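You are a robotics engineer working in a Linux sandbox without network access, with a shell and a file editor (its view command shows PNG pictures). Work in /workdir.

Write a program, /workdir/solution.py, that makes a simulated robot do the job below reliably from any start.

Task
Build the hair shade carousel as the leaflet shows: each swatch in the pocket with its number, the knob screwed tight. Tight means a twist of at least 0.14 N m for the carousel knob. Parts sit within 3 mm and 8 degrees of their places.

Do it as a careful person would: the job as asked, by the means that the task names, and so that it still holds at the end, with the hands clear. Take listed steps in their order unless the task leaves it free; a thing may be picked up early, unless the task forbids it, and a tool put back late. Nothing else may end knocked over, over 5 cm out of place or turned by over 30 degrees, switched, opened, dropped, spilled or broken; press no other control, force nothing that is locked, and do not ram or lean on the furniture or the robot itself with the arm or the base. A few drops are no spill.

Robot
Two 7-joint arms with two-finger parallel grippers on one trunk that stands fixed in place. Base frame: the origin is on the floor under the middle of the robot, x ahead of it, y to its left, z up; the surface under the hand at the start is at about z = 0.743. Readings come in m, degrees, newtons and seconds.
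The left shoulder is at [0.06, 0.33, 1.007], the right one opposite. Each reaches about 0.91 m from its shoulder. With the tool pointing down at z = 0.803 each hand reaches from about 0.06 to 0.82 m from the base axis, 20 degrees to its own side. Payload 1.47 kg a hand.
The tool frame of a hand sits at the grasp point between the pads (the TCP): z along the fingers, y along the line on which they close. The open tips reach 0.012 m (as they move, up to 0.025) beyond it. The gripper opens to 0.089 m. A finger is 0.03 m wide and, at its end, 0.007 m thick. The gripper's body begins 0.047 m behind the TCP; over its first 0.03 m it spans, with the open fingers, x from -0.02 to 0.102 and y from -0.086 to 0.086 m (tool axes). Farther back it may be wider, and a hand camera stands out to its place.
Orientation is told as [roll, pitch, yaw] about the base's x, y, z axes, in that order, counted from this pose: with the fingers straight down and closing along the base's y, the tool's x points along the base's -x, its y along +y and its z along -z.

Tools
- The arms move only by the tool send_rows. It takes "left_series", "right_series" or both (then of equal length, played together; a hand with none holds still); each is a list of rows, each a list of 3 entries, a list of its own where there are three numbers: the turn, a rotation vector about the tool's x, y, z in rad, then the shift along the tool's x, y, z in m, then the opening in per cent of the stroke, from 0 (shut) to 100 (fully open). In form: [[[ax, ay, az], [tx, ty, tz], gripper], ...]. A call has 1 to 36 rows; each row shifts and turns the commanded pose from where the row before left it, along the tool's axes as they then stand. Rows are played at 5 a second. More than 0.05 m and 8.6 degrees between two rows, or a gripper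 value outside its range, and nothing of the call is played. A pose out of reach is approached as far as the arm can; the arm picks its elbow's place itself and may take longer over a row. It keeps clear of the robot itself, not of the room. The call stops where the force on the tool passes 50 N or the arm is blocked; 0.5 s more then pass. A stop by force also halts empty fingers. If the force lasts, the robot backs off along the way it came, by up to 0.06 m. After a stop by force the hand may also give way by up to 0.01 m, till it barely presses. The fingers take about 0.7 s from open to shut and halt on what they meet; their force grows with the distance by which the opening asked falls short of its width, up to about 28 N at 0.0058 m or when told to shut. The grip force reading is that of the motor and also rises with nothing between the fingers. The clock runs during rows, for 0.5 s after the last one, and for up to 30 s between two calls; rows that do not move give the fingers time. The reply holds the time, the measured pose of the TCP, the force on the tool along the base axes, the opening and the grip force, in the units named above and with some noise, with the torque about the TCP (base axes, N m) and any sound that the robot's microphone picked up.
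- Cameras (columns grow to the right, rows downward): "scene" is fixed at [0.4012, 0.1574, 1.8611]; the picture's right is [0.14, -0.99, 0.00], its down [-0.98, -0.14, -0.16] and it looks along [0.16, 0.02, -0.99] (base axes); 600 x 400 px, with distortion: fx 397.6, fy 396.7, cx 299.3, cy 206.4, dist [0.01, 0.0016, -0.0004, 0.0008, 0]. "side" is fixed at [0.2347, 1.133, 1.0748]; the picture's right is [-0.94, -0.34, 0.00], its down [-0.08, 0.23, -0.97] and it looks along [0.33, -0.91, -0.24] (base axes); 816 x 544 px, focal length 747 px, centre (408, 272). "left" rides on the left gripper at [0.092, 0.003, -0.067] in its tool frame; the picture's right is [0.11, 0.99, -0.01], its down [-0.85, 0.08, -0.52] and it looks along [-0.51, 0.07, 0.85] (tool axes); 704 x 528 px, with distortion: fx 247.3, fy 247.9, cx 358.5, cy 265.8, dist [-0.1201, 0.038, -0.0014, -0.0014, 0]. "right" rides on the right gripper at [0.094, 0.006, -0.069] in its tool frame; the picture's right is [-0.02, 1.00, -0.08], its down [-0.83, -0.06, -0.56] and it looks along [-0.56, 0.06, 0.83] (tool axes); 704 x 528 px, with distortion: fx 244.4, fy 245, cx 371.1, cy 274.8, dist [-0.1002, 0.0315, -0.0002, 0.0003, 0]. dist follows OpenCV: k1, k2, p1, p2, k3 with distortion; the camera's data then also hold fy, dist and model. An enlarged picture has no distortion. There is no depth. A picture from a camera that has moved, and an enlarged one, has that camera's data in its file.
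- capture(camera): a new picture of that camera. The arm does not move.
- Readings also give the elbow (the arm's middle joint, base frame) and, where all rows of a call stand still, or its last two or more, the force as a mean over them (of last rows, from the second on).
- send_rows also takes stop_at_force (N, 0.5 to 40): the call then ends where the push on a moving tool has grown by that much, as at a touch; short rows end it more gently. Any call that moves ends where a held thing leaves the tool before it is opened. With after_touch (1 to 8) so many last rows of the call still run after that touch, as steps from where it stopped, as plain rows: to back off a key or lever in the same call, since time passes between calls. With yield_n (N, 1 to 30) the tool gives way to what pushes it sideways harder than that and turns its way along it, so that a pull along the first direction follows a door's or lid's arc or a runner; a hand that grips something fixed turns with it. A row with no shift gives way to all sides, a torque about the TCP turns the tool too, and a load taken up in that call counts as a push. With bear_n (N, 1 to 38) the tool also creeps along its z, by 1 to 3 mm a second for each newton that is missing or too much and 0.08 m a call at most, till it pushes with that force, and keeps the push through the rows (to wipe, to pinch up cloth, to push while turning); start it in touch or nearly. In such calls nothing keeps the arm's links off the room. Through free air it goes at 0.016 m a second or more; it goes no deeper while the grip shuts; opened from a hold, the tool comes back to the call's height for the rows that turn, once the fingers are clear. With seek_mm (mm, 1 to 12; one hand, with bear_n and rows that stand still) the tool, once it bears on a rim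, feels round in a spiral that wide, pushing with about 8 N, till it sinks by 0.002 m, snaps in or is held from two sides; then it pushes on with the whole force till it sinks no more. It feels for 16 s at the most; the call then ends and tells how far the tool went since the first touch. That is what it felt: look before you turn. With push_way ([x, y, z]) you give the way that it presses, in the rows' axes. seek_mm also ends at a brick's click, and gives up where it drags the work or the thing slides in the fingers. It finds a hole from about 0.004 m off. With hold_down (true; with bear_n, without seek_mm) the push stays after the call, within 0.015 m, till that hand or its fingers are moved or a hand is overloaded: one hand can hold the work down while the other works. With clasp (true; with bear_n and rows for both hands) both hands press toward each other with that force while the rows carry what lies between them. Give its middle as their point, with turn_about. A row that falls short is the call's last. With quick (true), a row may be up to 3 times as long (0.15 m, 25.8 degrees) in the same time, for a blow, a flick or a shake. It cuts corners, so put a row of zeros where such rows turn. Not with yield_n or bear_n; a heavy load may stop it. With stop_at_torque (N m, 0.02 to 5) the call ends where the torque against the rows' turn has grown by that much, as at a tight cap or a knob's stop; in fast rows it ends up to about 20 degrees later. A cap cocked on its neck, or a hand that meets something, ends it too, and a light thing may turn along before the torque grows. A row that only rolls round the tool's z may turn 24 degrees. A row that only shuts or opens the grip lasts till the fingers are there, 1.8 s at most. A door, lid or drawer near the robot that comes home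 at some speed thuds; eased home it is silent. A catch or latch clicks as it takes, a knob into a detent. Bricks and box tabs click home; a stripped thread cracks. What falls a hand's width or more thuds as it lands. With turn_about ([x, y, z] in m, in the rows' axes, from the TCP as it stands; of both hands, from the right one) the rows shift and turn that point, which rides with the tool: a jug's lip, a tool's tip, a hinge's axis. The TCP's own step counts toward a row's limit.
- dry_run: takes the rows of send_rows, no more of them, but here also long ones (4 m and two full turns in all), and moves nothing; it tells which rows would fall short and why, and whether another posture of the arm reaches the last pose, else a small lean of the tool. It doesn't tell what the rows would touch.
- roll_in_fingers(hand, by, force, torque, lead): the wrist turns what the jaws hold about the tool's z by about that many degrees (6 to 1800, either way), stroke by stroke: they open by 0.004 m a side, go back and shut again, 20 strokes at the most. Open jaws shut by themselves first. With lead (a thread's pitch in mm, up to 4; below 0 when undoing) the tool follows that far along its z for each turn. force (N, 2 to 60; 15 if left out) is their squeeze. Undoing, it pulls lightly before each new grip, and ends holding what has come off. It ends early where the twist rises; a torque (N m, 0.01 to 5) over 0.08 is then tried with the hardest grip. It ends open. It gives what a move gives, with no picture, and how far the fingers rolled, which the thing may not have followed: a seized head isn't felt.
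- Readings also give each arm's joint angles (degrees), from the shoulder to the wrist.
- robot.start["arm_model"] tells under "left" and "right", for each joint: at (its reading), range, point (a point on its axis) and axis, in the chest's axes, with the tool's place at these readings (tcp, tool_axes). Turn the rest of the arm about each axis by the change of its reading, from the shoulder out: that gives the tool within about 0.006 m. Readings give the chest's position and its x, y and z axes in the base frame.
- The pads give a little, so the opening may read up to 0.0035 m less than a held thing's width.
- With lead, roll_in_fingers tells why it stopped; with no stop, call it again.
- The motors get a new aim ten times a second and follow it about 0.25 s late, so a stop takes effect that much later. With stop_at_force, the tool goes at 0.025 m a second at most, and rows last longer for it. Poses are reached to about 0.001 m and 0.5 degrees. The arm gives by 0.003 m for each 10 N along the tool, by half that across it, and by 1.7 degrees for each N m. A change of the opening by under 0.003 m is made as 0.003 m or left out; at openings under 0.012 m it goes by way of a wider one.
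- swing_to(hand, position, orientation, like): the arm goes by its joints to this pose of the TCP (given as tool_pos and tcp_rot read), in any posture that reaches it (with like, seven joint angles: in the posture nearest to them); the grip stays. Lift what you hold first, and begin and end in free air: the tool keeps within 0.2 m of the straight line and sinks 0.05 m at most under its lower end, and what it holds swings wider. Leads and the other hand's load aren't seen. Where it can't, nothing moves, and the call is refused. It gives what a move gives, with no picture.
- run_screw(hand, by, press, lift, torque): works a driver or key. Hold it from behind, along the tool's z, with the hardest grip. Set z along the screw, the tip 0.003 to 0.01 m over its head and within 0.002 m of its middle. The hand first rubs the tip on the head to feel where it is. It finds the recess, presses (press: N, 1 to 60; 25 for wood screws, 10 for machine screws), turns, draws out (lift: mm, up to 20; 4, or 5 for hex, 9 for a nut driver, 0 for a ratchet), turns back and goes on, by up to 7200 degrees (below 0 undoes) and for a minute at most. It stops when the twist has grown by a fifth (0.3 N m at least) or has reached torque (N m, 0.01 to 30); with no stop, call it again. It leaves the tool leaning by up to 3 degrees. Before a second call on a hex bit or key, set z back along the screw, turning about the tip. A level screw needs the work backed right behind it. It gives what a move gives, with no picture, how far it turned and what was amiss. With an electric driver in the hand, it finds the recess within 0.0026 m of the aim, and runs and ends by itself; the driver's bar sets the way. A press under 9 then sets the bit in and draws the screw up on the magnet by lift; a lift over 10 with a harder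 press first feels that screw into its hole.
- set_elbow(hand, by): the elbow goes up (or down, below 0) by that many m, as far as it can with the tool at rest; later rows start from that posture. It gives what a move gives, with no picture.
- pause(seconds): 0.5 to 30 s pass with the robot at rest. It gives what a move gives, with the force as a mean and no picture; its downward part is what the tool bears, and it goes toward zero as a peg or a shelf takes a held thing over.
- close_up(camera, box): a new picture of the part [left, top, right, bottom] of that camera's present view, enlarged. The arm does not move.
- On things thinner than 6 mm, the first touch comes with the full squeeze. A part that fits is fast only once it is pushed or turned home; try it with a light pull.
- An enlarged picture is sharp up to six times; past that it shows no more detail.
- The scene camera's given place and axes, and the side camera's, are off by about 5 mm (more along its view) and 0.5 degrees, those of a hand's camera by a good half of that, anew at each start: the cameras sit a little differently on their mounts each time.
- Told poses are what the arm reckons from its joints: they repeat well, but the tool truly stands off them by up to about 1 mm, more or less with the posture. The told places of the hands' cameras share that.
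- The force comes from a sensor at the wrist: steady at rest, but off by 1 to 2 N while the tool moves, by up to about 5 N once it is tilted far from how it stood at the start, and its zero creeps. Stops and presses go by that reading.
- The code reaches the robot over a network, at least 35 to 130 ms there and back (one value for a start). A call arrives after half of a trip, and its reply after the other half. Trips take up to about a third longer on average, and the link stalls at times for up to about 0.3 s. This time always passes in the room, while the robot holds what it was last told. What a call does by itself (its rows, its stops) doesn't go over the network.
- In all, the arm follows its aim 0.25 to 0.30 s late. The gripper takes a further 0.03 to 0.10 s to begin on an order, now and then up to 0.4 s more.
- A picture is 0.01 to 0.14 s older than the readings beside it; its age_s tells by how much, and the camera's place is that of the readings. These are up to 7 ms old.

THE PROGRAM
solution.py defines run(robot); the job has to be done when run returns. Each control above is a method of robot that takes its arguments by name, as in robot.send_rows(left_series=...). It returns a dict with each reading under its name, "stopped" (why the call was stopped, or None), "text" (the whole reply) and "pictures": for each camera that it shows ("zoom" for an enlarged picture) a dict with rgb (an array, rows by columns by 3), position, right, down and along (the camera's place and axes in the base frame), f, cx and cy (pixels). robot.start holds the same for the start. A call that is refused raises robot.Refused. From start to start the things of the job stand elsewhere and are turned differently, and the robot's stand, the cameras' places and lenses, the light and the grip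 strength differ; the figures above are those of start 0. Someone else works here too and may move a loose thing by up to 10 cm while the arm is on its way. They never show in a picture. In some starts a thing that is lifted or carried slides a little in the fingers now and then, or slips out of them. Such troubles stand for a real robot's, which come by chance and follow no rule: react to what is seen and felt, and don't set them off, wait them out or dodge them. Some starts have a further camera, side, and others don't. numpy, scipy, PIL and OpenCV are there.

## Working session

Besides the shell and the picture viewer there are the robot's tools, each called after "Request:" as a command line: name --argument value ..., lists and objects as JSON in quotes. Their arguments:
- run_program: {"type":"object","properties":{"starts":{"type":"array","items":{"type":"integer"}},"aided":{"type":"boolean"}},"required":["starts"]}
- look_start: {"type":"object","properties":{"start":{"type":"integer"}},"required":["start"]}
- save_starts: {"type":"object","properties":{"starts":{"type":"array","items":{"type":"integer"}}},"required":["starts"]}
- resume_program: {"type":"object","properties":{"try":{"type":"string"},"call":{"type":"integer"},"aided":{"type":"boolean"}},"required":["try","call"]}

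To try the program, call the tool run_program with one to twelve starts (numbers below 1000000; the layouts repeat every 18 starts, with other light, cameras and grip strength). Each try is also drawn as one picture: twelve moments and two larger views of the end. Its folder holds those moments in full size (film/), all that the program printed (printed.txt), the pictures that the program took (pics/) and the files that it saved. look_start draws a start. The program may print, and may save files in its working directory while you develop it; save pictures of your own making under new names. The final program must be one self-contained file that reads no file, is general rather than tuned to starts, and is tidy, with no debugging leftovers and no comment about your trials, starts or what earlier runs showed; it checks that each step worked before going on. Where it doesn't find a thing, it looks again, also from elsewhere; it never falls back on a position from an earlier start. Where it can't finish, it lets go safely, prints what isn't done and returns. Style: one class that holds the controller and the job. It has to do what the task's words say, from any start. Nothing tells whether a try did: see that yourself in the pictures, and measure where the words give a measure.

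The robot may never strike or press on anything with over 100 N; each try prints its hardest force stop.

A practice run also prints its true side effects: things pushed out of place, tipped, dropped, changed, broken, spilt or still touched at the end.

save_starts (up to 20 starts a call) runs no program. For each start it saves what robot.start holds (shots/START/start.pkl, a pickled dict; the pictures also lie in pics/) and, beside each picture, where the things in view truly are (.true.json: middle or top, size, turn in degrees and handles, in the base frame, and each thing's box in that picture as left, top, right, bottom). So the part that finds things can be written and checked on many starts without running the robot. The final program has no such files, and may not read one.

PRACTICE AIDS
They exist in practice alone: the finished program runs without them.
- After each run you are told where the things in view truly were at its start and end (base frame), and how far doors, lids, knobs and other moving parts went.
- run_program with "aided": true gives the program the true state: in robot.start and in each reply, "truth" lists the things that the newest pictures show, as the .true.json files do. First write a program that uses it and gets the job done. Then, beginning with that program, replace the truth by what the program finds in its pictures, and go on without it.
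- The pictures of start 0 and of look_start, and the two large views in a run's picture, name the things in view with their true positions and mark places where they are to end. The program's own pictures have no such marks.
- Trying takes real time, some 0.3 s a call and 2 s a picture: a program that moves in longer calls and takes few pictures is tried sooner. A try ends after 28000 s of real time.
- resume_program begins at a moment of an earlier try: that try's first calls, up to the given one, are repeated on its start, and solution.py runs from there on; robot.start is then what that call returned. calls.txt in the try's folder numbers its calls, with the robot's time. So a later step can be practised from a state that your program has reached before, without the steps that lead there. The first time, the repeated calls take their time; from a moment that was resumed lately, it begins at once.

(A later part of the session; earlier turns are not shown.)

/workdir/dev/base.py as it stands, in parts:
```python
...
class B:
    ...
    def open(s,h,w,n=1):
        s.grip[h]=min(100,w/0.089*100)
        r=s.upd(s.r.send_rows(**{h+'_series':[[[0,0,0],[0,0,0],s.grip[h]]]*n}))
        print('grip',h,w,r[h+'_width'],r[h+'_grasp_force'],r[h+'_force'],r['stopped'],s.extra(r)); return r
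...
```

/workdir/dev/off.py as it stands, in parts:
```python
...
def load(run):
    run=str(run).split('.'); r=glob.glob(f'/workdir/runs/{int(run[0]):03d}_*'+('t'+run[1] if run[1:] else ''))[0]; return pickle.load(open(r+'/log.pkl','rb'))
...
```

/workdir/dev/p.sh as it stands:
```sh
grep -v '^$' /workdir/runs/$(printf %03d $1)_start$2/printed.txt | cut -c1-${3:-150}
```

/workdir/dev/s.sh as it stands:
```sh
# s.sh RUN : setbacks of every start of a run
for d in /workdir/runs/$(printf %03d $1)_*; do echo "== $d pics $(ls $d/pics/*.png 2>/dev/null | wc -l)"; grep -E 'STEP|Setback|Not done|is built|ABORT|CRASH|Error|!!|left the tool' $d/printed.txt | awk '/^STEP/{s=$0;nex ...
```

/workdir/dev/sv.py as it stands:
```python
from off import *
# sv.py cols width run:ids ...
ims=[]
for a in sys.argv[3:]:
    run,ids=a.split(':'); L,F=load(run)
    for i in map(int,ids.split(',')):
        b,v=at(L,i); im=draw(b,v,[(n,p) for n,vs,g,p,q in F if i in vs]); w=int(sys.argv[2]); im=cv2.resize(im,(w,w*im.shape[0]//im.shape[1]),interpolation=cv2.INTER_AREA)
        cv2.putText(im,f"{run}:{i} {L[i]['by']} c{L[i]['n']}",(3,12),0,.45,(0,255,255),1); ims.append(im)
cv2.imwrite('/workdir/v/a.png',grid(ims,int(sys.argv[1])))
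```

```bash
cd /workdir; sh dev/s.sh 18; sh dev/p.sh 18 4 120 | head -150
```

```text
== /workdir/runs/018_start1 pics 130
STEP install ring call 50 t 130.2 cpu 38
Setback: the ring is not where it was expected
STEP install 1.0 call 235 t 532.1 cpu 68
  !! 255 left hand out of reach, approached as far as the arm can row 1 (row 1: joint 5, 7 at its end (1 is at the shoulder); shor
Setback: the left hand does not get to its place
  !! 258 left hand out of reach, approached as far as the arm can row 2 (row 2: joint 5, 7 at its end (1 is at the shoulder); shor
STEP install 7.3 call 384 t 880.1 cpu 135
  !! 415 left hand out of reach, approached as far as the arm can row 7 (row 7: the arm is stretched; short by 0.011 m and 3.0 deg
  !! 416 left hand out of reach, approached as far as the arm can row 1 (row 1: the arm is stretched; short by 0.016 m and 0.0 deg
STEP clear_hands call 498 t 1152.1 cpu 203
The carousel is built; the knob bore a twist of 0.35 N m.
== /workdir/runs/018_start4 pics 105
STEP install ring call 50 t 138.5 cpu 47
Setback: the ring is not where it was expected
STEP clear_hands call 427 t 942.5 cpu 118
The carousel is built; the knob bore a twist of 0.23 N m.
STEP size_up wheel call 0 t 0.0 cpu 1
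  fit wheel v[2, 3, 4, 5, 6, 7, 8] calibrate q0.87 [682.8 427.8 749.7] tilt 0.4 ERR [-0.2  0.7  1.9] ttilt 0
  fit wheel v[2, 3, 4, 5, 6, 7, 8] calibrate q0.87 [682.8 427.8 749.7] tilt 0.4 ERR [-0.2  0.7  1.9] ttilt 0
  cal left 1.0143 [0.202, 0.202, 0.034] [ 1.  -2.  -3.4] [-0.01, -0.43, 0.37] [1, 2, 3, 4, 5, 6, 7, 0]
STEP set_out foot call 19 t 74.1 cpu 41
  fit foot v[11, 12] best0 q0.73 [646.2  71.6 744.9] tilt 0.3 ERR [1.1 0.4 0.7] ttilt 0
  fit foot v[11, 12] best1 q0.82 [645.9  72.  744.4] tilt 1.6 ERR [-0.3  1.   0.2] ttilt 0
  plan foot left spin 0 lean 0 [ 0.   0.  58.4]
  lower 30 left 0.0 F [-0.1, -0.3, -0.3] w 0.07
  fit foot v[13] look_again q0.92 [646.2  72.3 745.7] tilt 0.2 ERR [1.2 1.2 1.5] ttilt 0
  lower 35 left 0.0 F [-0.3, -0.3, -0.2] w 0.0236
  lower 39 left 0.0 F [0.1, 0.4, -11.9] w 0.0116
  fit foot v[14] sight_load q0.88 [409.7 120.3 766.6] tilt 0.3 ERR [0.8 0.2 0.5] ttilt 1
  lower 43 left 19.9 F [0.0, -0.8, -9.6] w 0.0116
  fit foot v[15, 16] best0 q0.88 [410.4 119.9 745.4] tilt 0.3 ERR [0.2 0.8 1.3] ttilt 0
  fit foot v[15, 16] best1 q0.89 [410.4 119.9 745.5] tilt 0.7 ERR [-0.1  0.9  1.3] ttilt 0
STEP install ring call 50 t 138.5 cpu 47
  fit ring v[19, 20] best0 q0.99 [550.3 389.6 750.5] tilt 0.0 ERR [0.3 0.6 2.8] ttilt 0
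  plan ring left spin 0 lean 0 [ 0.   0.  25.9]
  lower 61 left 0.0 F [0.0, 0.1, 0.1] w 0.07
  fit ring v[21] look_again q1.00 [550.8 390.2 750.1] tilt 0.0 ERR [0.8 1.2 2.4] ttilt 0
  lower 66 left 0.0 F [-0.4, 0.0, 0.0] w 0.05
  fit ring v[22] sight_load q1.00 [408.9 121.6 856.1] tilt 2.8 ERR [-0.8  1.4  0.3] ttilt 0
  fit foot v[23] sight_carousel q0.93 [410.5 120.  744.9] tilt 0.2 ERR [0.5 0.8 0.8] ttilt 0
  lower 73 left 0.0 F [-0.2, 0.1, -1.1] w 0.0384
  lower 75 left 45.7 F [-0.2, 0.1, -0.6] w 0.0384
  stop 76 stopped in row 3 (left hand): it sank and bears again, or is held from two sides; the comm
  fit foot v[24] sight_carousel q0.92 [410.5 120.  745.1] tilt 0.2 ERR [0.5 0.9 0.9] ttilt 0
  fit ring v[25] look_again q0.72 [404.5 122.9 760.6] tilt 0.0 ERR [-5.5  3.9 -7.2] ttilt 0
  plan ring left spin 0 lean 0 [ 0.   0.  25.9]
  lower 83 left 0.0 F [0.0, -0.3, -0.4] w 0.0704
  fit ring v[26] look_again q0.69 [401.8 124.7 760.3] tilt 0.0 ERR [-8.2  5.7 -7.5] ttilt 0
Setback: the ring is not where it was expected
  fit foot v[27] find_carousel q0.97 [410.4 120.4 745.4] tilt 0.0 ERR [0.4 1.4 1.3] ttilt 0
  fit ring v[29, 30] best0 q0.99 [410.2 120.5 769.7] tilt 0.0 ERR [0.2 1.5 1.9] ttilt 0
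STEP install wheel call 94 t 216.4 cpu 54
  plan wheel left spin 0 lean 0 [ 0.   0.  36.6]
  lower 97 left 0.0 F [0.0, -0.2, -0.4] w 0.0704
  fit wheel v[31] look_again q0.82 [682.1 427.6 749.2] tilt 0.2 ERR [-0.9  0.6  1.5] ttilt 0
  lower 102 left 0.0 F [0.2, -0.3, -0.2] w 0.0464
  fit wheel v[32] sight_load q0.77 [410.1 120.3 857.8] tilt 0.4 ERR [0.  1.3 1.1] ttilt 0
  lower 109 left 0.0 F [-0.1, -0.4, -2.7] w 0.0348
  lower 111 left 34.6 F [-0.3, -0.2, -2.5] w 0.0348
  stop 112 stopped in row 3 (left hand): it sank and bears again, or is held from two sides; the comm
  fit wheel v[33] look_again q0.81 [406.7 119.5 779.4] tilt 0.3 ERR [-0.3  0.5  0.6] ttilt 0
STEP screw_on knob call 118 t 282.7 cpu 56
  fit knob v[36, 37] best0 q0.99 [603.1 299.9 750.1] tilt 0.0 ERR [ 0.1 -0.1  2.2] ttilt 0
  fit knob v[36, 37] best1 q0.99 [603.3 300.1 750. ] tilt 0.8 ERR [0.2 0.  2.2] ttilt 0
  plan knob left spin 0 lean 0 [ 0.   0.  28.6]
  lower 131 left 0.0 F [-0.5, 0.0, -0.4] w 0.07
  fit knob v[38] look_again q0.99 [603.1 299.9 750.3] tilt 0.0 ERR [ 0.1 -0.1  2.4] ttilt 0
  lower 137 left 0.0 F [-0.9, -0.3, 1.5] w 0.0428
  fit knob v[39] sight_load q0.93 [411.  120.1 853.2] tilt 0.2 ERR [1.  0.1 2.4] ttilt 0
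  fit wheel v[40] sight_carousel q0.78 [407.1 119.6 779.5] tilt 0.2 ERR [0.  0.6 0.8] ttilt 0
  lower 145 left 0.0 F [-0.2, -0.2, -1.1] w 0.032
  lower 147 left 8.5 F [0.2, -0.4, -0.3] w 0.032
  fit wheel v[41] sight_carousel q0.79 [406.9 119.8 779.4] tilt 0.2 ERR [-0.1  0.8  0.7] ttilt 0
  fit knob v[42] look_again q1.00 [407.7 119.3 822.2] tilt 0.0 ERR [0.7 0.3 2.4] ttilt 0
  lower 155 left 0.0 F [-0.4, -0.1, -0.3] w 0.0432
  stop 201 stopped in row 11 (left hand): the torque grew by the amount asked; the commanded pose is 
  twist 0.23 steps 4 28.0
  fit knob v[43, 44] best0 q0.98 [407.2 119.9 814.8] tilt 0.0 ERR [0.2 0.9 0.9] ttilt 0
  fit knob v[43, 44] best1 q0.99 [407.4 120.1 814.8] tilt 0.8 ERR [0.3 1.  1. ] ttilt 0
  fit wheel v[45] find_carousel q0.88 [407.1 120.3 779.4] tilt 0.2 ERR [0.1 1.2 0.7] ttilt 0
STEP calibrate_other_hand call 217 t 518.4 cpu 75
  fit wheel v[46, 47, 48, 49, 50, 51] calibrate q0.85 [406.8 119.3 778.3] tilt 0.1 ERR [-0.2  0.3 -0.5] ttilt 0
  fit wheel v[46, 47, 48, 49, 50, 51] calibrate q0.85 [406.8 119.3 778.3] tilt 0.1 ERR [-0.2  0.3 -0.5] ttilt 0
  cal right 1.0108 [0.202, 0.202, 0.034] [-0.1  0.1  3.7] [0.07, 0.05, 0.0] [1, 2, 3, 4, 5, 6, 7, 0]
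STEP install 1.0 call 230 t 549.8 cpu 78
  fit 8.1 v[53] survey_swatches q0.96 [ 736.4 -299.2  749.8] tilt 0.1 ERR [0.4 1.8 1.2] ttilt 0
  fit 5.6 v[53] survey_swatches q0.90 [627.  -99.8 748.9] tilt 0.0 ERR [-0.   1.3  0.3] ttilt 0
  fit 4.5 v[53] survey_swatches q0.86 [ 591.7 -169.3  750. ] tilt 0.0 ERR [-0.3 -0.3  1.5] ttilt 0
  fit 10.2 v[53] survey_swatches q0.67 [ 710.  -128.1  760. ] tilt 84.4 ERR [ 33.  -21.2 -25.9] ttilt 0
  fit 6.4 v[54] survey_swatches q0.94 [ 784.7 -206.9  750.7] tilt 0.0 ERR [-2.3  3.1  2.1] ttilt 0
  fit 3.0 v[54] survey_swatches q0.95 [ 642.8 -176.2  749.9] tilt 0.0 ERR [-0.2  0.8  1.3] ttilt 0
  fit 10.2 v[54] survey_swatches q0.94 [ 714.2 -121.8  749.7] tilt 0.0 ERR [-0.8  1.2  1.1] ttilt 0
  fit 1.0 v[54] survey_swatches q0.93 [ 591.4 -240.6  750.2] tilt 0.0 ERR [0.5 1.4 1.7] ttilt 0
  fit 7.3 v[56] survey_swatches q0.98 [ 672.9 -216.5  749. ] tilt 0.0 ERR [-0.1  0.4  0.5] ttilt 0
  plan 1.0 right spin -18 lean 0 [-0.  -0.  65.7]
  lower 245 left 0.0 F [0.1, 0.0, 0.3] w 0.0324
  fit 1.0 v[57] look_again q0.99 [ 591.9 -241.6  749.3] tilt 0.2 ERR [1.  0.3 0.8] ttilt 0
  lower 249 left 0.0 F [-0.2, 0.3, 0.4] w 0.0324
  fit 1.0 v[58] sight_load q0.99 [453.5 161.3 864.5] tilt 0.2 ERR [1.5 0.4 1. ] ttilt 0
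  SLID 1.0 [-0.1  0.1 -7.1] [-0.1  0.  -0. ]
  fit wheel v[59] sight_carousel q0.83 [407.4 118.9 778.5] tilt 0.2 ERR [ 0.4 -0.1 -0.3] ttilt 0
  lower 257 left 0.0 F [0.0, -0.2, -0.1] w 0.026
  lower 259 left 0.0 F [0.2, 0.5, 1.8] w 0.026
  fit wheel v[60] sight_carousel q0.91 [407.7 119.  778.3] tilt 0.1 ERR [ 0.7 -0.1 -0.6] ttilt 0
  fit 1.0 v[61] look_again q1.00 [454.5 161.2 785.5] tilt 0.7 ERR [1.2 0.8 0.9] ttilt 1
STEP install 3.0 call 264 t 629.9 cpu 97
  plan 3.0 right spin -56 lean 0 [-7.   0.  65.7]
  lower 267 left 0.0 F [0.0, 0.1, 0.2] w 0.0328
  fit 3.0 v[62] look_again q0.99 [ 643.  -177.7  749.8] tilt 0.3 ERR [-0.  -0.9  1.2] ttilt 0
  lower 271 left 0.0 F [-0.2, -0.4, -0.1] w 0.0328
  fit 3.0 v[63] sight_load q0.99 [411.5 181.5 882.8] tilt 0.3 ERR [0.8 1.4 1.2] ttilt 0
  fit wheel v[64] sight_carousel q0.84 [407.7 119.7 778.6] tilt 0.1 ERR [ 0.7  0.7 -0.2] ttilt 0
  lower 279 left 0.0 F [0.1, -0.1, 0.2] w 0.0264
  lower 281 left 0.0 F [-0.5, -0.6, 3.3] w 0.0264
  fit wheel v[65] sight_carousel q0.94 [407.7 119.6 778.6] tilt 0.1 ERR [ 0.7  0.6 -0.3] ttilt 0
  fit 3.0 v[66] look_again q0.99 [411.8 182.7 785.7] tilt 0.3 ERR [0.8 0.9 1.1] ttilt 0
STEP install 4.5 call 286 t 672.0 cpu 100
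  plan 4.5 right spin -53 lean 0 [ 7.   0.  65.7]
  lower 289 left 0.0 F [-0.1, 0.2, 0.3] w 0.0328
  fit 4.5 v[67] look_again q1.00 [ 591.7 -169.1  749.5] tilt 0.3 ERR [-0.2 -0.2  1. ] ttilt 0
  lower 293 left 0.0 F [-0.2, -0.3, 0.5] w 0.0328
  fit 4.5 v[68] sight_load q0.99 [365.1 167.3 883.8] tilt 0.8 ERR [-0.4  1.5  1.2] ttilt 1
  fit wheel v[69] sight_carousel q0.89 [406.9 120.4 778.7] tilt 0.0 ERR [-0.1  1.4 -0.1] ttilt 0
  lower 302 left 0.0 F [-0.1, 0.0, 0.0] w 0.0264
  lower 304 left 0.0 F [-0.8, 1.7, 2.2] w 0.0264
  fit wheel v[70] sight_carousel q0.95 [407.4 119.7 778.5] tilt 0.0 ERR [ 0.4  0.7 -0.4] ttilt 0
  fit 4.5 v[71] look_again q1.00 [365.9 166.9 785.4] tilt 0.0 ERR [-0.1  0.9  0.8] ttilt 0
STEP install 5.6 call 309 t 716.2 cpu 103
  plan 5.6 right spin -65 lean 0 [-7.  -0.  65.7]
  lower 312 left 0.0 F [0.0, -0.1, 0.3] w 0.0328
  fit 5.6 v[72] look_again q0.99 [ 627.5 -101.1  749.7] tilt 0.3 ERR [ 0.6 -0.2  1.1] ttilt 0
  lower 316 left 0.0 F [0.1, 0.2, 0.1] w 0.0328
  fit 5.6 v[73] sight_load q0.99 [345.3 123.5 883.3] tilt 0.7 ERR [1.2 0.  0.7] ttilt 1
  fit wheel v[74] sight_carousel q0.86 [407.1 119.1 778.5] tilt 0.2 ERR [ 0.2  0.  -0.3] ttilt 0
  lower 324 left 0.0 F [0.0, 0.0, 0.0] w 0.0264
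  lower 327 left 0.0 F [0.2, 0.2, 2.0] w 0.0264
  fit wheel v[75] sight_carousel q0.90 [407.1 119.1 778.3] tilt 0.3 ERR [ 0.1  0.  -0.5] ttilt 0
  fit 5.6 v[76] look_again q1.00 [345.2 123.  785.5] tilt 0.2 ERR [ 1.3 -0.1  0.9] ttilt 0
STEP install 6.4 call 332 t 760.4 cpu 105
  plan 6.4 right spin -33 lean 10 [ 7.4 -0.  64.4]
  lower 335 left 0.0 F [-0.1, -0.3, 0.4] w 0.0328
  fit 6.4 v[77] look_again q0.99 [ 787.5 -210.2  749.5] tilt 0.2 ERR [ 0.5 -0.3  0.9] ttilt 0
  lower 339 left 0.0 F [0.1, 0.2, 0.4] w 0.0328
  fit 6.4 v[78] sight_load q1.00 [360.9  77.5 887.1] tilt 0.2 ERR [0.9 0.4 0.5] ttilt 0
  SLID 6.4 [ 1.   0.5 -3.8] [-0.2  0.1 -0.1]
  fit wheel v[79] sight_carousel q0.91 [407.2 118.9 778.4] tilt 0.2 ERR [ 0.3 -0.2 -0.4] ttilt 0
  lower 347 left 0.0 F [-0.2, 0.1, 0.0] w 0.0264
  lower 349 left 0.0 F [-0.4, -0.4, 2.9] w 0.0264
  fit wheel v[80] sight_carousel q0.91 [407.1 119.2 778.3] tilt 0.2 ERR [ 0.1  0.2 -0.6] ttilt 0
  fit 6.4 v[81] look_again q1.00 [360.1  78.9 785.5] tilt 0.2 ERR [1.2 1.  1. ] ttilt 0
STEP install 7.3 call 355 t 805.5 cpu 107
  plan 7.3 right spin -38 lean 0 [-7.   0.  65.7]
  lower 358 left 0.0 F [-0.2, 0.3, 0.1] w 0.0328
  fit 7.3 v[82] look_again q1.00 [ 673.3 -217.3  749.3] tilt 0.3 ERR [ 0.3 -0.5  0.8] ttilt 0
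  lower 362 left 0.0 F [-0.1, 0.3, 0.1] w 0.0328
  fit 7.3 v[83] sight_load q1.00 [403.8  57.8 883.7] tilt 0.5 ERR [0.5 0.8 1.2] ttilt 1
  fit wheel v[84] sight_carousel q0.90 [407.2 119.3 778.6] tilt 0.3 ERR [ 0.2  0.2 -0.2] ttilt 0
  lower 369 left 0.0 F [-0.2, 0.2, 0.0] w 0.0264
  lower 371 left 0.0 F [-0.4, 0.3, 1.6] w 0.0264
  fit wheel v[85] sight_carousel q0.88 [407.1 119.1 778.3] tilt 0.1 ERR [ 0.2  0.1 -0.6] ttilt 0
  fit 7.3 v[86] look_again q1.00 [402.   57.3 785.4] tilt 0.2 ERR [1.  1.4 0.9] ttilt 0
STEP install 8.1 call 376 t 845.7 cpu 110
  plan 8.1 right spin -26 lean 0 [ 7.  -0.  65.7]
  lower 379 left 0.0 F [-0.5, 0.3, 0.3] w 0.0328
  fit 8.1 v[87] look_again q0.93 [ 736.6 -301.2  749.6] tilt 0.2 ERR [ 0.8 -0.2  1. ] ttilt 0
  lower 383 left 0.0 F [-0.1, 0.2, 0.1] w 0.0328
```

View /workdir/runs/018_start4/film.png

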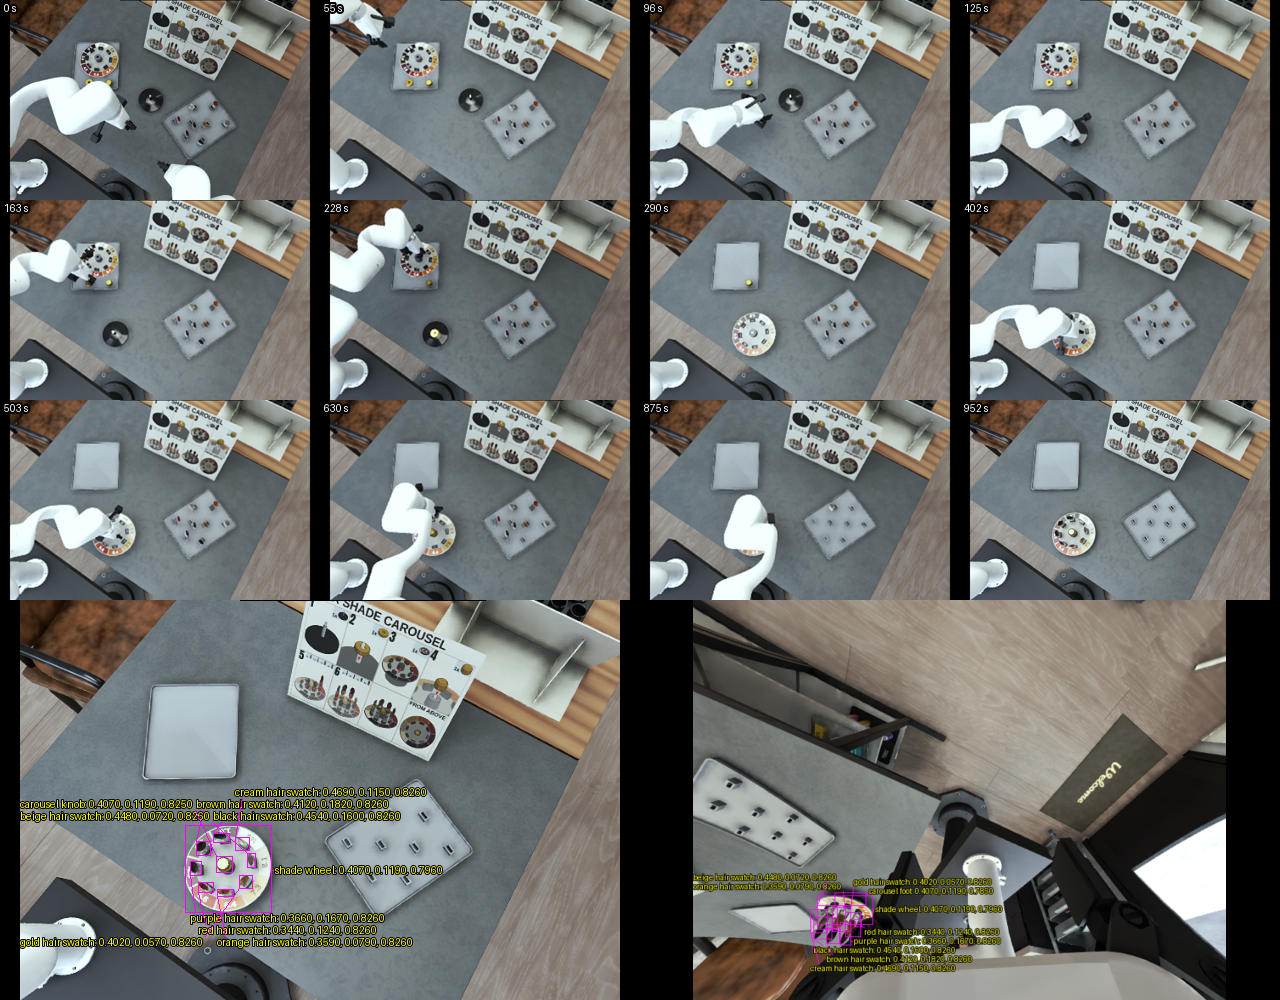

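```bash
cd /workdir/dev && python3 sv.py 2 600 18.4:24,25 && cd .. && sh dev/p.sh 18 1 150 | sed -n '/STEP install ring/,/STEP install wheel/p;/STEP install 1.0/,/STEP install 3.0/p;/STEP install 7.3/,/STEP install 8.1/p;/STEP inspect/,$p'
```

```text
STEP install ring call 50 t 130.2 cpu 38
  fit ring v[19, 20] best0 q1.00 [501.2 517.5 750.3] tilt 0.0 ERR [-0.8  0.5  0.1] ttilt 0
  plan ring left spin 0 lean 0 [ 0.  0. 26.]
  lower 61 left 0.0 F [0.3, 0.3, -0.2] w 0.0696
  fit ring v[21] look_again q1.00 [501.7 517.7 751.1] tilt 0.0 ERR [-0.3  0.7  0.9] ttilt 0
  lower 66 left 0.0 F [0.2, 0.2, -0.1] w 0.0464
  fit ring v[22] sight_load q0.99 [408.5 121.3 856.5] tilt 1.7 ERR [-0.3  1.3 -0.7] ttilt 0
  fit foot v[23] sight_carousel q0.90 [410.  119.7 746.2] tilt 0.1 ERR [ 0.1 -0.3  0.8] ttilt 0
  lower 73 left 0.0 F [0.2, 0.2, -0.6] w 0.0352
  lower 75 left 40.2 F [0.2, 0.2, -0.7] w 0.0352
  stop 76 stopped in row 3 (left hand): it sank and bears again, or is held from two sides; the comm
  fit foot v[24] sight_carousel q0.92 [410.1 119.7 746.2] tilt 0.1 ERR [ 0.1 -0.3  0.8] ttilt 0
  fit ring v[25] look_again q0.82 [406.3 123.  762.9] tilt 0.0 ERR [-3.7  3.  -5.3] ttilt 0
  plan ring left spin 0 lean 0 [ 0.  0. 26.]
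  lower 84 left 0.0 F [0.2, 0.3, -0.3] w 0.0696
  fit ring v[26] look_again q0.62 [404.1 123.7 762.8] tilt 0.0 ERR [-5.9  3.7 -5.3] ttilt 0
Setback: the ring is not where it was expected
  fit foot v[27] find_carousel q0.98 [409.6 119.9 746.4] tilt 0.0 ERR [-0.4 -0.1  1. ] ttilt 0
  fit ring v[29, 30] best0 q0.99 [409.2 120.4 769.5] tilt 0.0 ERR [-0.8  0.4  1.3] ttilt 0
STEP install wheel call 95 t 209.0 cpu 45
STEP install 1.0 call 235 t 532.1 cpu 68
  fit 3.0 v[53] survey_swatches q0.96 [ 749.6 -200.5  750.1] tilt 0.0 ERR [0.6 1.5 0.5] ttilt 0
  fit 10.2 v[53] survey_swatches q0.46 [ 743.6 -236.2  750.6] tilt 0.0 ERR [  76.6 -120.2    1.1] ttilt 0
  fit 8.1 v[53] survey_swatches q0.88 [ 715.  -111.9  750.7] tilt 0.0 ERR [-2.   0.1  1.2] ttilt 0
  fit 10.2 v[53] survey_swatches q0.52 [ 723.5 -230.9  757.5] tilt 86.3 ERR [  93.9 -106.   -28.1] ttilt 0
  fit 10.2 v[54] survey_swatches q0.89 [ 665.3 -115.9  752.2] tilt 0.1 ERR [-1.7  0.1  2.6] ttilt 0
  fit 5.6 v[54] survey_swatches q0.89 [ 664.7 -205.1  751. ] tilt 0.1 ERR [-0.3 -0.1  1.4] ttilt 0
  fit 4.5 v[55] survey_swatches q0.91 [ 514.  -143.4  749.9] tilt 0.0 ERR [-1.1 -1.4  0.4] ttilt 0
  !! 255 left hand out of reach, approached as far as the arm can row 1 (row 1: joint 5, 7 at its end (1 is at the shoulder); short by 0.003 m and 1.0
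Setback: the left hand does not get to its place
  !! 258 left hand out of reach, approached as far as the arm can row 2 (row 2: joint 5, 7 at its end (1 is at the shoulder); short by 0.028 m and 5.0
  fit wheel v[60] find_carousel q0.85 [409.1 119.2 775.9] tilt 0.1 ERR [-0.9  0.2 -1.1] ttilt 0
  fit 6.4 v[62] survey_swatches q0.93 [ 614.4 -269.5  750.4] tilt 0.0 ERR [-0.6  0.5  0.9] ttilt 0
  fit 5.6 v[62] survey_swatches q0.90 [ 663.7 -204.2  750.9] tilt 0.0 ERR [-1.3  0.8  1.3] ttilt 0
  fit 1.0 v[63] survey_swatches q0.94 [ 594.3 -143.6  750.2] tilt 0.1 ERR [-0.7 -0.5  0.6] ttilt 0
  plan 1.0 right spin -1 lean 0 [ 0.   0.  61.1]
  lower 276 left 0.0 F [-0.1, 0.4, 0.6] w 0.0308
  fit 1.0 v[67] look_again q0.99 [ 595.9 -143.6  751.2] tilt 0.3 ERR [ 1.1 -0.5  1.7] ttilt 0
  lower 280 left 0.0 F [-0.2, 0.5, 0.4] w 0.0308
  fit 1.0 v[68] sight_load q0.99 [367.   78.6 859.3] tilt 0.6 ERR [1.4 0.5 1.7] ttilt 1
  fit wheel v[69] sight_carousel q0.86 [409.7 118.9 777.4] tilt 0.1 ERR [-0.3 -0.1  0.4] ttilt 0
  lower 287 left 0.0 F [0.2, 0.3, 0.2] w 0.0244
  lower 289 left 1.9 F [0.2, 0.7, 1.0] w 0.0244
  fit wheel v[70] sight_carousel q0.86 [409.9 119.  777.3] tilt 0.1 ERR [-0.1 -0.   0.2] ttilt 0
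  fit 1.0 v[71] look_again q0.99 [369.3  78.2 784.2] tilt 0.6 ERR [ 1.  -0.   1.7] ttilt 1
STEP install 3.0 call 295 t 701.2 cpu 125
STEP install 7.3 call 384 t 880.1 cpu 135
  !! 415 left hand out of reach, approached as far as the arm can row 7 (row 7: the arm is stretched; short by 0.011 m and 3.0 degrees)
  !! 416 left hand out of reach, approached as far as the arm can row 1 (row 1: the arm is stretched; short by 0.016 m and 0.0 degrees)
  fit 7.3 v[106] survey_swatches q0.91 [ 542.2 -224.3  748.2] tilt 0.0 ERR [-0.8  1.7 -1.3] ttilt 0
  plan 7.3 right spin 3 lean 0 [-7.   0.  68.1]
  lower 427 left 0.0 F [-0.3, 0.2, 0.4] w 0.0308
  fit 7.3 v[107] look_again q0.98 [ 543.  -226.7  750.9] tilt 0.3 ERR [ 0.2 -0.7  1.3] ttilt 0
  lower 431 left 0.0 F [-0.6, 0.3, 0.3] w 0.0308
  fit 7.3 v[108] sight_load q0.98 [410.4 176.3 877.3] tilt 0.3 ERR [0.3 1.2 1.8] ttilt 0
  fit wheel v[109] sight_carousel q0.85 [410.6 118.7 777.8] tilt 0.1 ERR [ 0.6 -0.3  0.7] ttilt 0
  lower 439 left 0.0 F [-0.4, 0.3, 0.2] w 0.0244
  lower 441 left 0.0 F [-0.5, 0.4, 2.8] w 0.0244
  fit wheel v[110] sight_carousel q0.88 [410.9 118.7 777.7] tilt 0.1 ERR [ 0.9 -0.3  0.6] ttilt 0
  fit 7.3 v[111] look_again q1.00 [411.3 177.4 784.4] tilt 1.1 ERR [0.3 1.1 1.8] ttilt 1
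STEP install 8.1 call 446 t 1057.2 cpu 195
STEP inspect call 490 t 1139.0 cpu 200
  fit wheel v[122] sight_carousel q0.89 [410.3 119.  777.5] tilt 0.2 ERR [0.3 0.  0.5] ttilt 0
  fit 4.5 v[123] inspect q0.86 [450.6  77.7 783.6] tilt 0.1 ERR [0.5 0.7 1. ] ttilt 0
  fit 5.6 v[123] inspect q0.98 [467.7 118.2 783.6] tilt 0.2 ERR [-0.4  0.2  1.1] ttilt 0
  fit 3.0 v[123] inspect q0.67 [409.3  60.5 783.3] tilt 0.2 ERR [ 0.2 -0.4  0.7] ttilt 0
  fit 7.3 v[123] inspect q1.00 [410.9 176.6 783. ] tilt 0.1 ERR [-0.2 -0.4  0.4] ttilt 0
  fit 6.4 v[123] inspect q0.99 [451.3 159.3 783.4] tilt 0.1 ERR [-0.8  0.3  0.9] ttilt 0
  fit 8.1 v[123] inspect q0.84 [369.7 159.9 783.3] tilt 0.2 ERR [-0.5 -1.1  0.8] ttilt 0
  fit 10.2 v[123] inspect q0.46 [351.8 119.7 783.2] tilt 0.2 ERR [-0.3 -0.3  0.7] ttilt 0
  fit 1.0 v[123] inspect q0.99 [368.4  78.2 783.8] tilt 0.2 ERR [ 0.3 -0.8  1.2] ttilt 0
  fit 4.5 v[124] inspect q0.99 [450.8  77.3 783.7] tilt 0.2 ERR [0.7 0.3 1.2] ttilt 0
  fit 3.0 v[124] inspect q0.81 [409.5  60.5 783.9] tilt 0.2 ERR [ 0.4 -0.4  1.4] ttilt 0
  fit 10.2 v[124] inspect q0.97 [352.5 119.7 783.4] tilt 0.2 ERR [ 0.4 -0.3  0.9] ttilt 0
  fit 3.0 v[125] inspect q1.00 [409.4  61.2 784. ] tilt 0.1 ERR [0.3 0.2 1.5] ttilt 0
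STEP clear_hands call 498 t 1152.1 cpu 203
The carousel is built; the knob bore a twist of 0.35 N m.
```

View /workdir/v/a.png

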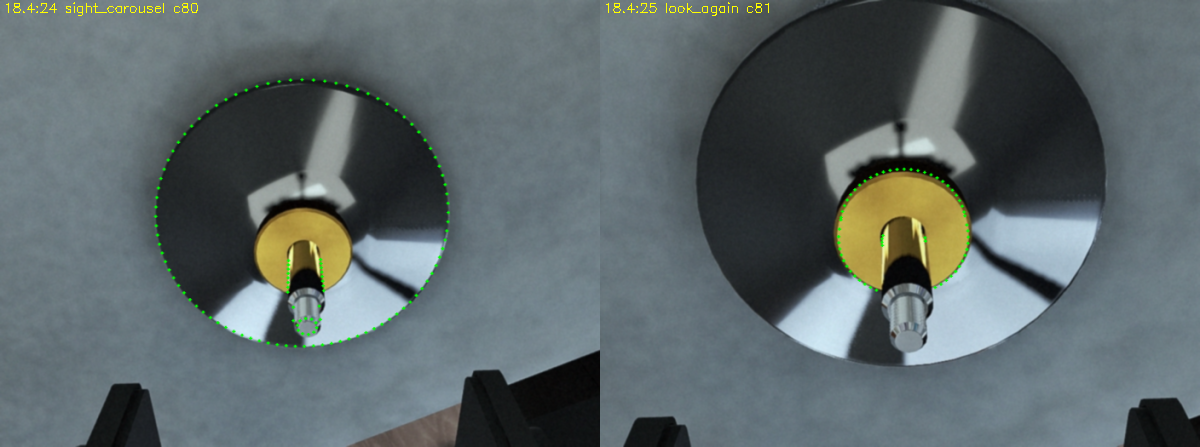

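```bash
cd /workdir/dev && cat sv.py off.py && python3 sv.py 4 450 18.1:52,53,54,55,56,57,58,59,61,62,63,64 
```

```text
from off import *
# sv.py cols width run:ids ...
ims=[]
for a in sys.argv[3:]:
    run,ids=a.split(':'); L,F=load(run)
    for i in map(int,ids.split(',')):
        b,v=at(L,i); im=draw(b,v,[(n,p) for n,vs,g,p,q in F if i in vs]); w=int(sys.argv[2]); im=cv2.resize(im,(w,w*im.shape[0]//im.shape[1]),interpolation=cv2.INTER_AREA)
        cv2.putText(im,f"{run}:{i} {L[i]['by']} c{L[i]['n']}",(3,12),0,.45,(0,255,255),1); ims.append(im)
cv2.imwrite('/workdir/v/a.png',grid(ims,int(sys.argv[1])))
# offline harness: builds the class without a robot
import sys,pickle,glob,time,numpy as np,cv2
sys.path.insert(0,'/workdir/dev'); from grid import grid
np.set_printoptions(precision=2,suppress=True,linewidth=170)
src=''
for f in sorted(glob.glob('/workdir/src/*.py')):
    src+=open(f).read()
    if f.endswith('0_head.py') and not glob.glob('/workdir/src/1_*'): src+='\nclass CarouselBuilder:\n'
exec(compile(src,'main','exec'))
def blank(k=1):
    b=CarouselBuilder.__new__(CarouselBuilder); b.unit=k/1000; b.mount={}; b.where={}; b.state={}; b.templates=b.number_templates(); b.table=.743; b.load=None; b.fitted=set(); b.tried=[]; return b
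def V(b,e): b.state=e['st']; return b.view_of(e['cam'],e['pic'])
NM=dict(zip('black brown purple red orange gold beige cream'.split(),SHADES))
def truth(T):
    o={}
    for t in T or []:
        n=t['name'].split(); n=NM.get(n[0]) or n[1]
        if n=='tray': continue
        o[n]=CarouselBuilder.frame([*t['centre'][:2],t['foot_top_z'][0]],(0,0,t['yaw']-90))
    return o
def draw(b,v,items):
    im=v.image[:,:,::-1].clip(0,255).astype(np.uint8).copy()
    for n,p in items:
        for u in b.project(v,b.apply(p,b.visible_edges(n,p,v)[:,:3])).clip(-999,2000): cv2.circle(im,(int(u[0]*16),int(u[1]*16)),20,(0,255,0),-1,cv2.LINE_AA,4)
    return im
def d(b,p,q): return f"{(p[:3,3]-q[:3,3])*1000} {b.turn_of(p@inv(q))}"
def load(run):
    run=str(run).split('.'); r=glob.glob(f'/workdir/runs/{int(run[0]):03d}_*'+('t'+run[1] if run[1:] else ''))[0]; return pickle.load(open(r+'/log.pkl','rb'))
def at(L,i):
    e=dict(L[i]); b=blank(); b.__dict__.update(pickle.loads(e['me'])); e['pic']=dict(e['pic'],rgb=cv2.imdecode(e['pic']['rgb'],1)); v=V(b,e); v.id=i; return b,v
```

View /workdir/v/a.png

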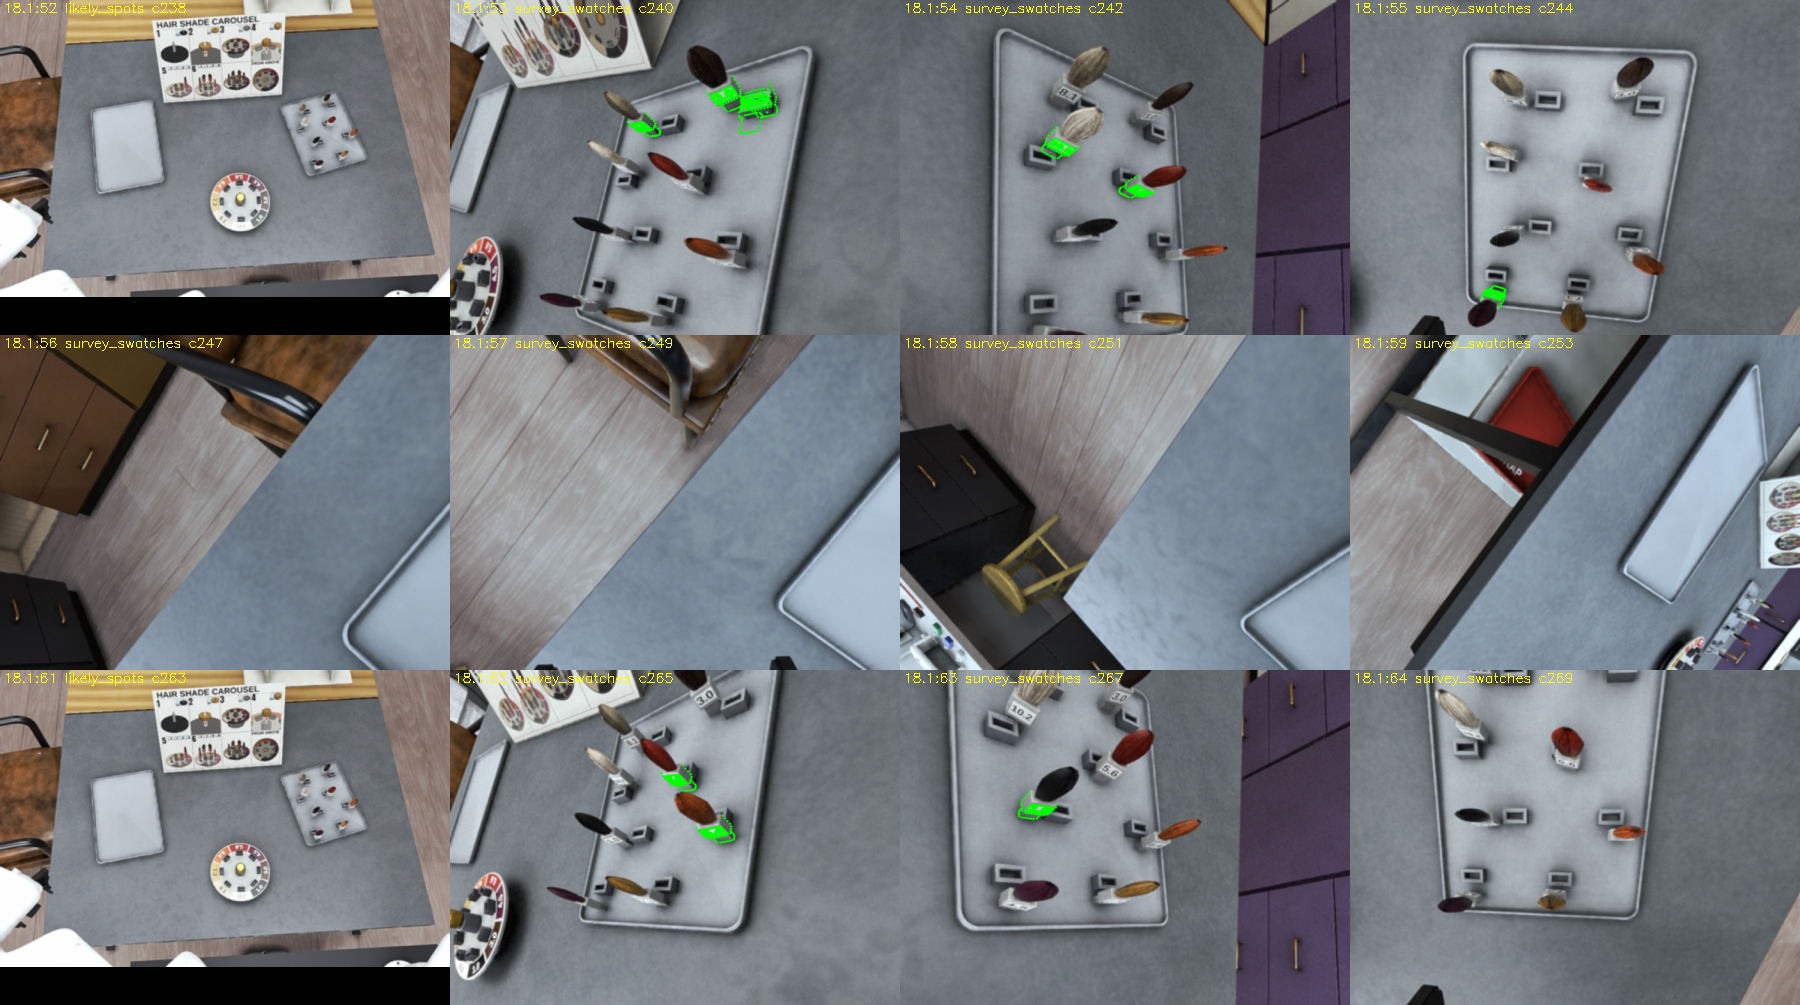

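```bash
cd /workdir && python3 - <<'E'
import pickle,glob
for r in sorted(glob.glob('runs/01[68]_*/calls.pkl')):
    C=pickle.load(open(r,'rb')); print(r)
    idx=[i for i,c in enumerate(C) if 'stop_at_torque' in c[2]]
    if not idx: continue
    h='left' if 'left_series' in C[idx[-1]][2] else 'right'
    print([ (C[i][3][h+'_moment'][2]) for i in idx])
    for c in C[idx[-1]:idx[-1]+13]:
        d=c[3]; print('  ',c[0],c[1],c[2],d[h+'_moment'],d[h+'_force'],d[h+'_tcp_rot'],d[h+'_width'])
E
grep -h twist runs/016*/printed.txt runs/015*/printed.txt
```

```text
runs/018_start1/calls.pkl
[0.03, 0.03, 0.03, 0.02, 0.03, 0.03, 0.02, 0.05, -0.19]
   203 send_rows {'left_series': 24, 'stop_at_torque': 0.1, 'bear_n': 4} [-0.06, -0.05, -0.19] [0.7, 0.9, 0.3] [0.2, 0.3, -109.9] 0.0288
   204 send_rows {'left_series': 1} [-0.06, 0.03, 0.0] [0.2, 0.3, -0.2] [0.1, 0.3, -109.6] 0.0413
   205 send_rows {'left_series': 11} [-0.03, -0.02, 0.0] [-0.1, 0.1, 0.0] [-0.2, -0.1, -165.8] 0.0413
   206 send_rows {'left_series': 1} [-0.05, -0.02, 0.0] [0.0, 0.0, 0.0] [-0.2, -0.1, -165.8] 0.0291
   207 send_rows {'left_series': 2} [-0.01, 0.02, -0.04] [0.3, -0.2, 0.1] [-0.3, -0.1, -165.8] 0.0291
   208 send_rows {'left_series': 3} [0.0, -0.02, 0.15] [0.8, -0.2, 0.1] [-0.3, -0.1, -168.3] 0.0291
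   209 send_rows {'left_series': 3} [0.03, 0.0, 0.19] [0.2, -0.3, 0.1] [-0.3, -0.1, -171.3] 0.0288
   210 send_rows {'left_series': 3} [-0.05, -0.02, 0.2] [0.0, 0.1, 0.0] [-0.1, -0.2, -174.3] 0.0288
   211 send_rows {'left_series': 3} [-0.02, 0.01, 0.18] [0.2, -0.1, -0.1] [-0.1, -0.2, -177.3] 0.0288
   212 send_rows {'left_series': 3} [0.0, -0.04, 0.21] [-0.2, -0.3, 0.0] [-0.1, -0.2, 179.5] 0.0288
   213 send_rows {'left_series': 3} [-0.04, -0.03, 0.35] [0.6, 0.0, -0.2] [-0.1, -0.2, 176.8] 0.0288
   214 send_rows {'left_series': 1} [0.0, 0.0, -0.01] [0.0, 0.0, 0.0] [-0.1, -0.2, 176.3] 0.0413
   215 send_rows {'left_series': 12} [0.02, 0.0, 0.0] [0.2, -0.3, -0.4] [0.0, 12.1, 149.0] 0.0413
runs/018_start4/calls.pkl
[0.04, 0.03, 0.03, 0.03, 0.03, 0.02, 0.02, -0.13]
   201 send_rows {'left_series': 24, 'stop_at_torque': 0.1, 'bear_n': 4} [0.05, -0.06, -0.13] [1.4, 0.3, 0.5] [-0.2, 0.3, 171.1] 0.0312
   202 send_rows {'left_series': 1} [0.05, -0.05, 0.01] [-0.4, -0.3, 0.3] [-0.2, 0.3, 171.1] 0.0436
   203 send_rows {'left_series': 6} [0.0, -0.05, 0.0] [-0.3, -0.1, -0.4] [0.1, 0.0, -165.9] 0.0436
   204 send_rows {'left_series': 1} [-0.03, -0.06, 0.0] [0.1, -2.8, -0.3] [0.2, 0.0, -166.0] 0.032
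   205 send_rows {'left_series': 2} [-0.02, -0.06, 0.0] [0.1, -2.8, -0.4] [0.2, 0.0, -166.0] 0.032
   206 send_rows {'left_series': 3} [0.12, -0.05, 0.13] [1.8, -3.2, -0.3] [0.2, 0.1, -168.6] 0.032
   207 send_rows {'left_series': 3} [0.1, -0.04, 0.17] [0.8, -3.8, -0.2] [0.1, 0.1, -171.8] 0.032
   208 send_rows {'left_series': 3} [0.16, 0.02, 0.2] [1.5, -3.9, -0.4] [0.1, 0.1, -174.4] 0.032
   209 send_rows {'left_series': 3} [0.08, -0.06, 0.23] [0.9, -3.4, -0.3] [0.1, 0.2, -177.3] 0.032
   210 send_rows {'left_series': 1} [0.08, -0.08, 0.01] [-0.5, -0.6, -0.1] [0.1, 0.2, -177.8] 0.0432
   211 send_rows {'left_series': 12} [0.06, -0.1, 0.02] [-0.6, -0.4, -0.5] [0.1, 11.9, 148.9] 0.0432
   212 send_rows {'left_series': 1} [0.08, -0.1, 0.03] [-0.6, -0.5, -0.5] [0.1, 11.9, 148.9] 0.0884
  twist 0.25 steps 5 24.1
  twist 0.24 steps 5 27.8
  twist 0.25 steps 7 27.9
  twist 0.24 steps 6 27.6
  twist 0.24 steps 4 22.2
  twist 0.26 steps 6 28.3Traceback (most recent call last):
  File "<stdin>", line 9, in <module>
KeyError: 'left_moment'
```

```bash
cd /workdir && python3 - <<'E'
import pickle,glob
for r in sorted(glob.glob('runs/018_*/calls.pkl')):
    C=pickle.load(open(r,'rb')); print(r)
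    idx=[i for i,c in enumerate(C) if 'stop_at_torque' in c[2]]
    for c in C[idx[0]-8:idx[0]-5]+C[idx[-1]-1:idx[-1]+16]:
        d=c[3]; print('  ',c[0],c[1],d.get('left_moment',[0,0,0])[2],[(t['name'].split()[1],t['yaw'],t['centre'][2]) for t in d.get('truth') or [] if t['name'].split()[1] in('foot','knob')])
print([t for t in C[idx[-1]+15][3]['truth'] if 'knob' in t['name']])
E
grep -i -A3 'went\b' runs/018_start1/*.txt | head
```

```text
runs/018_start1/calls.pkl
   147 close_up 0 [('foot', 7.0, 0.783), ('knob', 165.0, 0.827)]
   148 close_up 0 [('foot', 7.0, 0.783), ('knob', 165.0, 0.827)]
   149 send_rows 0.0 [('foot', 7.0, 0.783), ('knob', 165.0, 0.827)]
   202 send_rows 0.05 [('foot', 7.0, 0.783), ('knob', 39.0, 0.821)]
   203 send_rows -0.19 [('foot', 7.0, 0.783), ('knob', 25.0, 0.82)]
   204 send_rows 0.0 [('foot', 7.0, 0.783), ('knob', 25.0, 0.82)]
   205 send_rows 0.0 [('foot', 7.0, 0.783), ('knob', 25.0, 0.82)]
   206 send_rows 0.0 [('foot', 7.0, 0.783), ('knob', 25.0, 0.82)]
   207 send_rows -0.04 [('foot', 7.0, 0.783), ('knob', 25.0, 0.82)]
   208 send_rows 0.15 [('foot', 7.0, 0.783), ('knob', 25.0, 0.82)]
   209 send_rows 0.19 [('foot', 7.0, 0.783), ('knob', 22.0, 0.82)]
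   210 send_rows 0.2 [('foot', 7.0, 0.783), ('knob', 19.0, 0.82)]
   211 send_rows 0.18 [('foot', 7.0, 0.783), ('knob', 17.0, 0.82)]
   212 send_rows 0.21 [('foot', 7.0, 0.783), ('knob', 13.0, 0.82)]
   213 send_rows 0.35 [('foot', 6.0, 0.783), ('knob', 13.0, 0.82)]
   214 send_rows -0.01 [('foot', 6.0, 0.783), ('knob', 13.0, 0.82)]
   215 send_rows 0.0 [('foot', 6.0, 0.783), ('knob', 13.0, 0.82)]
   216 send_rows 0.0 [('foot', 6.0, 0.783), ('knob', 13.0, 0.82)]
   217 close_up 0 [('foot', 6.0, 0.783), ('knob', 13.0, 0.82)]
   218 send_rows -0.07 [('foot', 6.0, 0.783), ('knob', 13.0, 0.82)]
runs/018_start4/calls.pkl
   151 close_up 0 [('foot', 111.0, 0.785), ('knob', 63.0, 0.831)]
   152 close_up 0 [('foot', 111.0, 0.785), ('knob', 63.0, 0.831)]
   153 send_rows 0.0 [('foot', 111.0, 0.785), ('knob', 63.0, 0.831)]
   200 send_rows 0.01 [('foot', 112.0, 0.785), ('knob', -172.0, 0.825)]
   201 send_rows -0.13 [('foot', 112.0, 0.785), ('knob', 95.0, 0.825)]
   202 send_rows 0.01 [('foot', 112.0, 0.785), ('knob', 95.0, 0.825)]
   203 send_rows 0.0 [('foot', 112.0, 0.785), ('knob', 95.0, 0.825)]
   204 send_rows 0.0 [('foot', 111.0, 0.785), ('knob', 95.0, 0.825)]
   205 send_rows 0.0 [('foot', 111.0, 0.785), ('knob', 95.0, 0.825)]
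   206 send_rows 0.13 [('foot', 111.0, 0.785), ('knob', 93.0, 0.825)]
   207 send_rows 0.17 [('foot', 111.0, 0.785), ('knob', 89.0, 0.825)]
   208 send_rows 0.2 [('foot', 111.0, 0.785), ('knob', 87.0, 0.825)]
   209 send_rows 0.23 [('foot', 111.0, 0.785), ('knob', 84.0, 0.825)]
   210 send_rows 0.01 [('foot', 111.0, 0.785), ('knob', 84.0, 0.825)]
   211 send_rows 0.02 [('foot', 111.0, 0.785), ('knob', 84.0, 0.825)]
   212 send_rows 0.03 [('foot', 111.0, 0.785), ('knob', 84.0, 0.825)]
   213 close_up 0 [('foot', 111.0, 0.785), ('knob', 84.0, 0.825)]
   214 send_rows 0.02 [('foot', 111.0, 0.785), ('knob', 84.0, 0.825)]
   215 close_up 0 [('foot', 111.0, 0.785), ('knob', 84.0, 0.825)]
   216 send_rows 0.01 [('foot', 111.0, 0.785), ('knob', 84.0, 0.825)]
[{'name': 'carousel knob', 'centre': [0.407, 0.119, 0.825], 'size': [0.032, 0.032, 0.022], 'yaw': 84.0, 'tilt': 0, 'foot_top_z': [0.814, 0.836]}]
```

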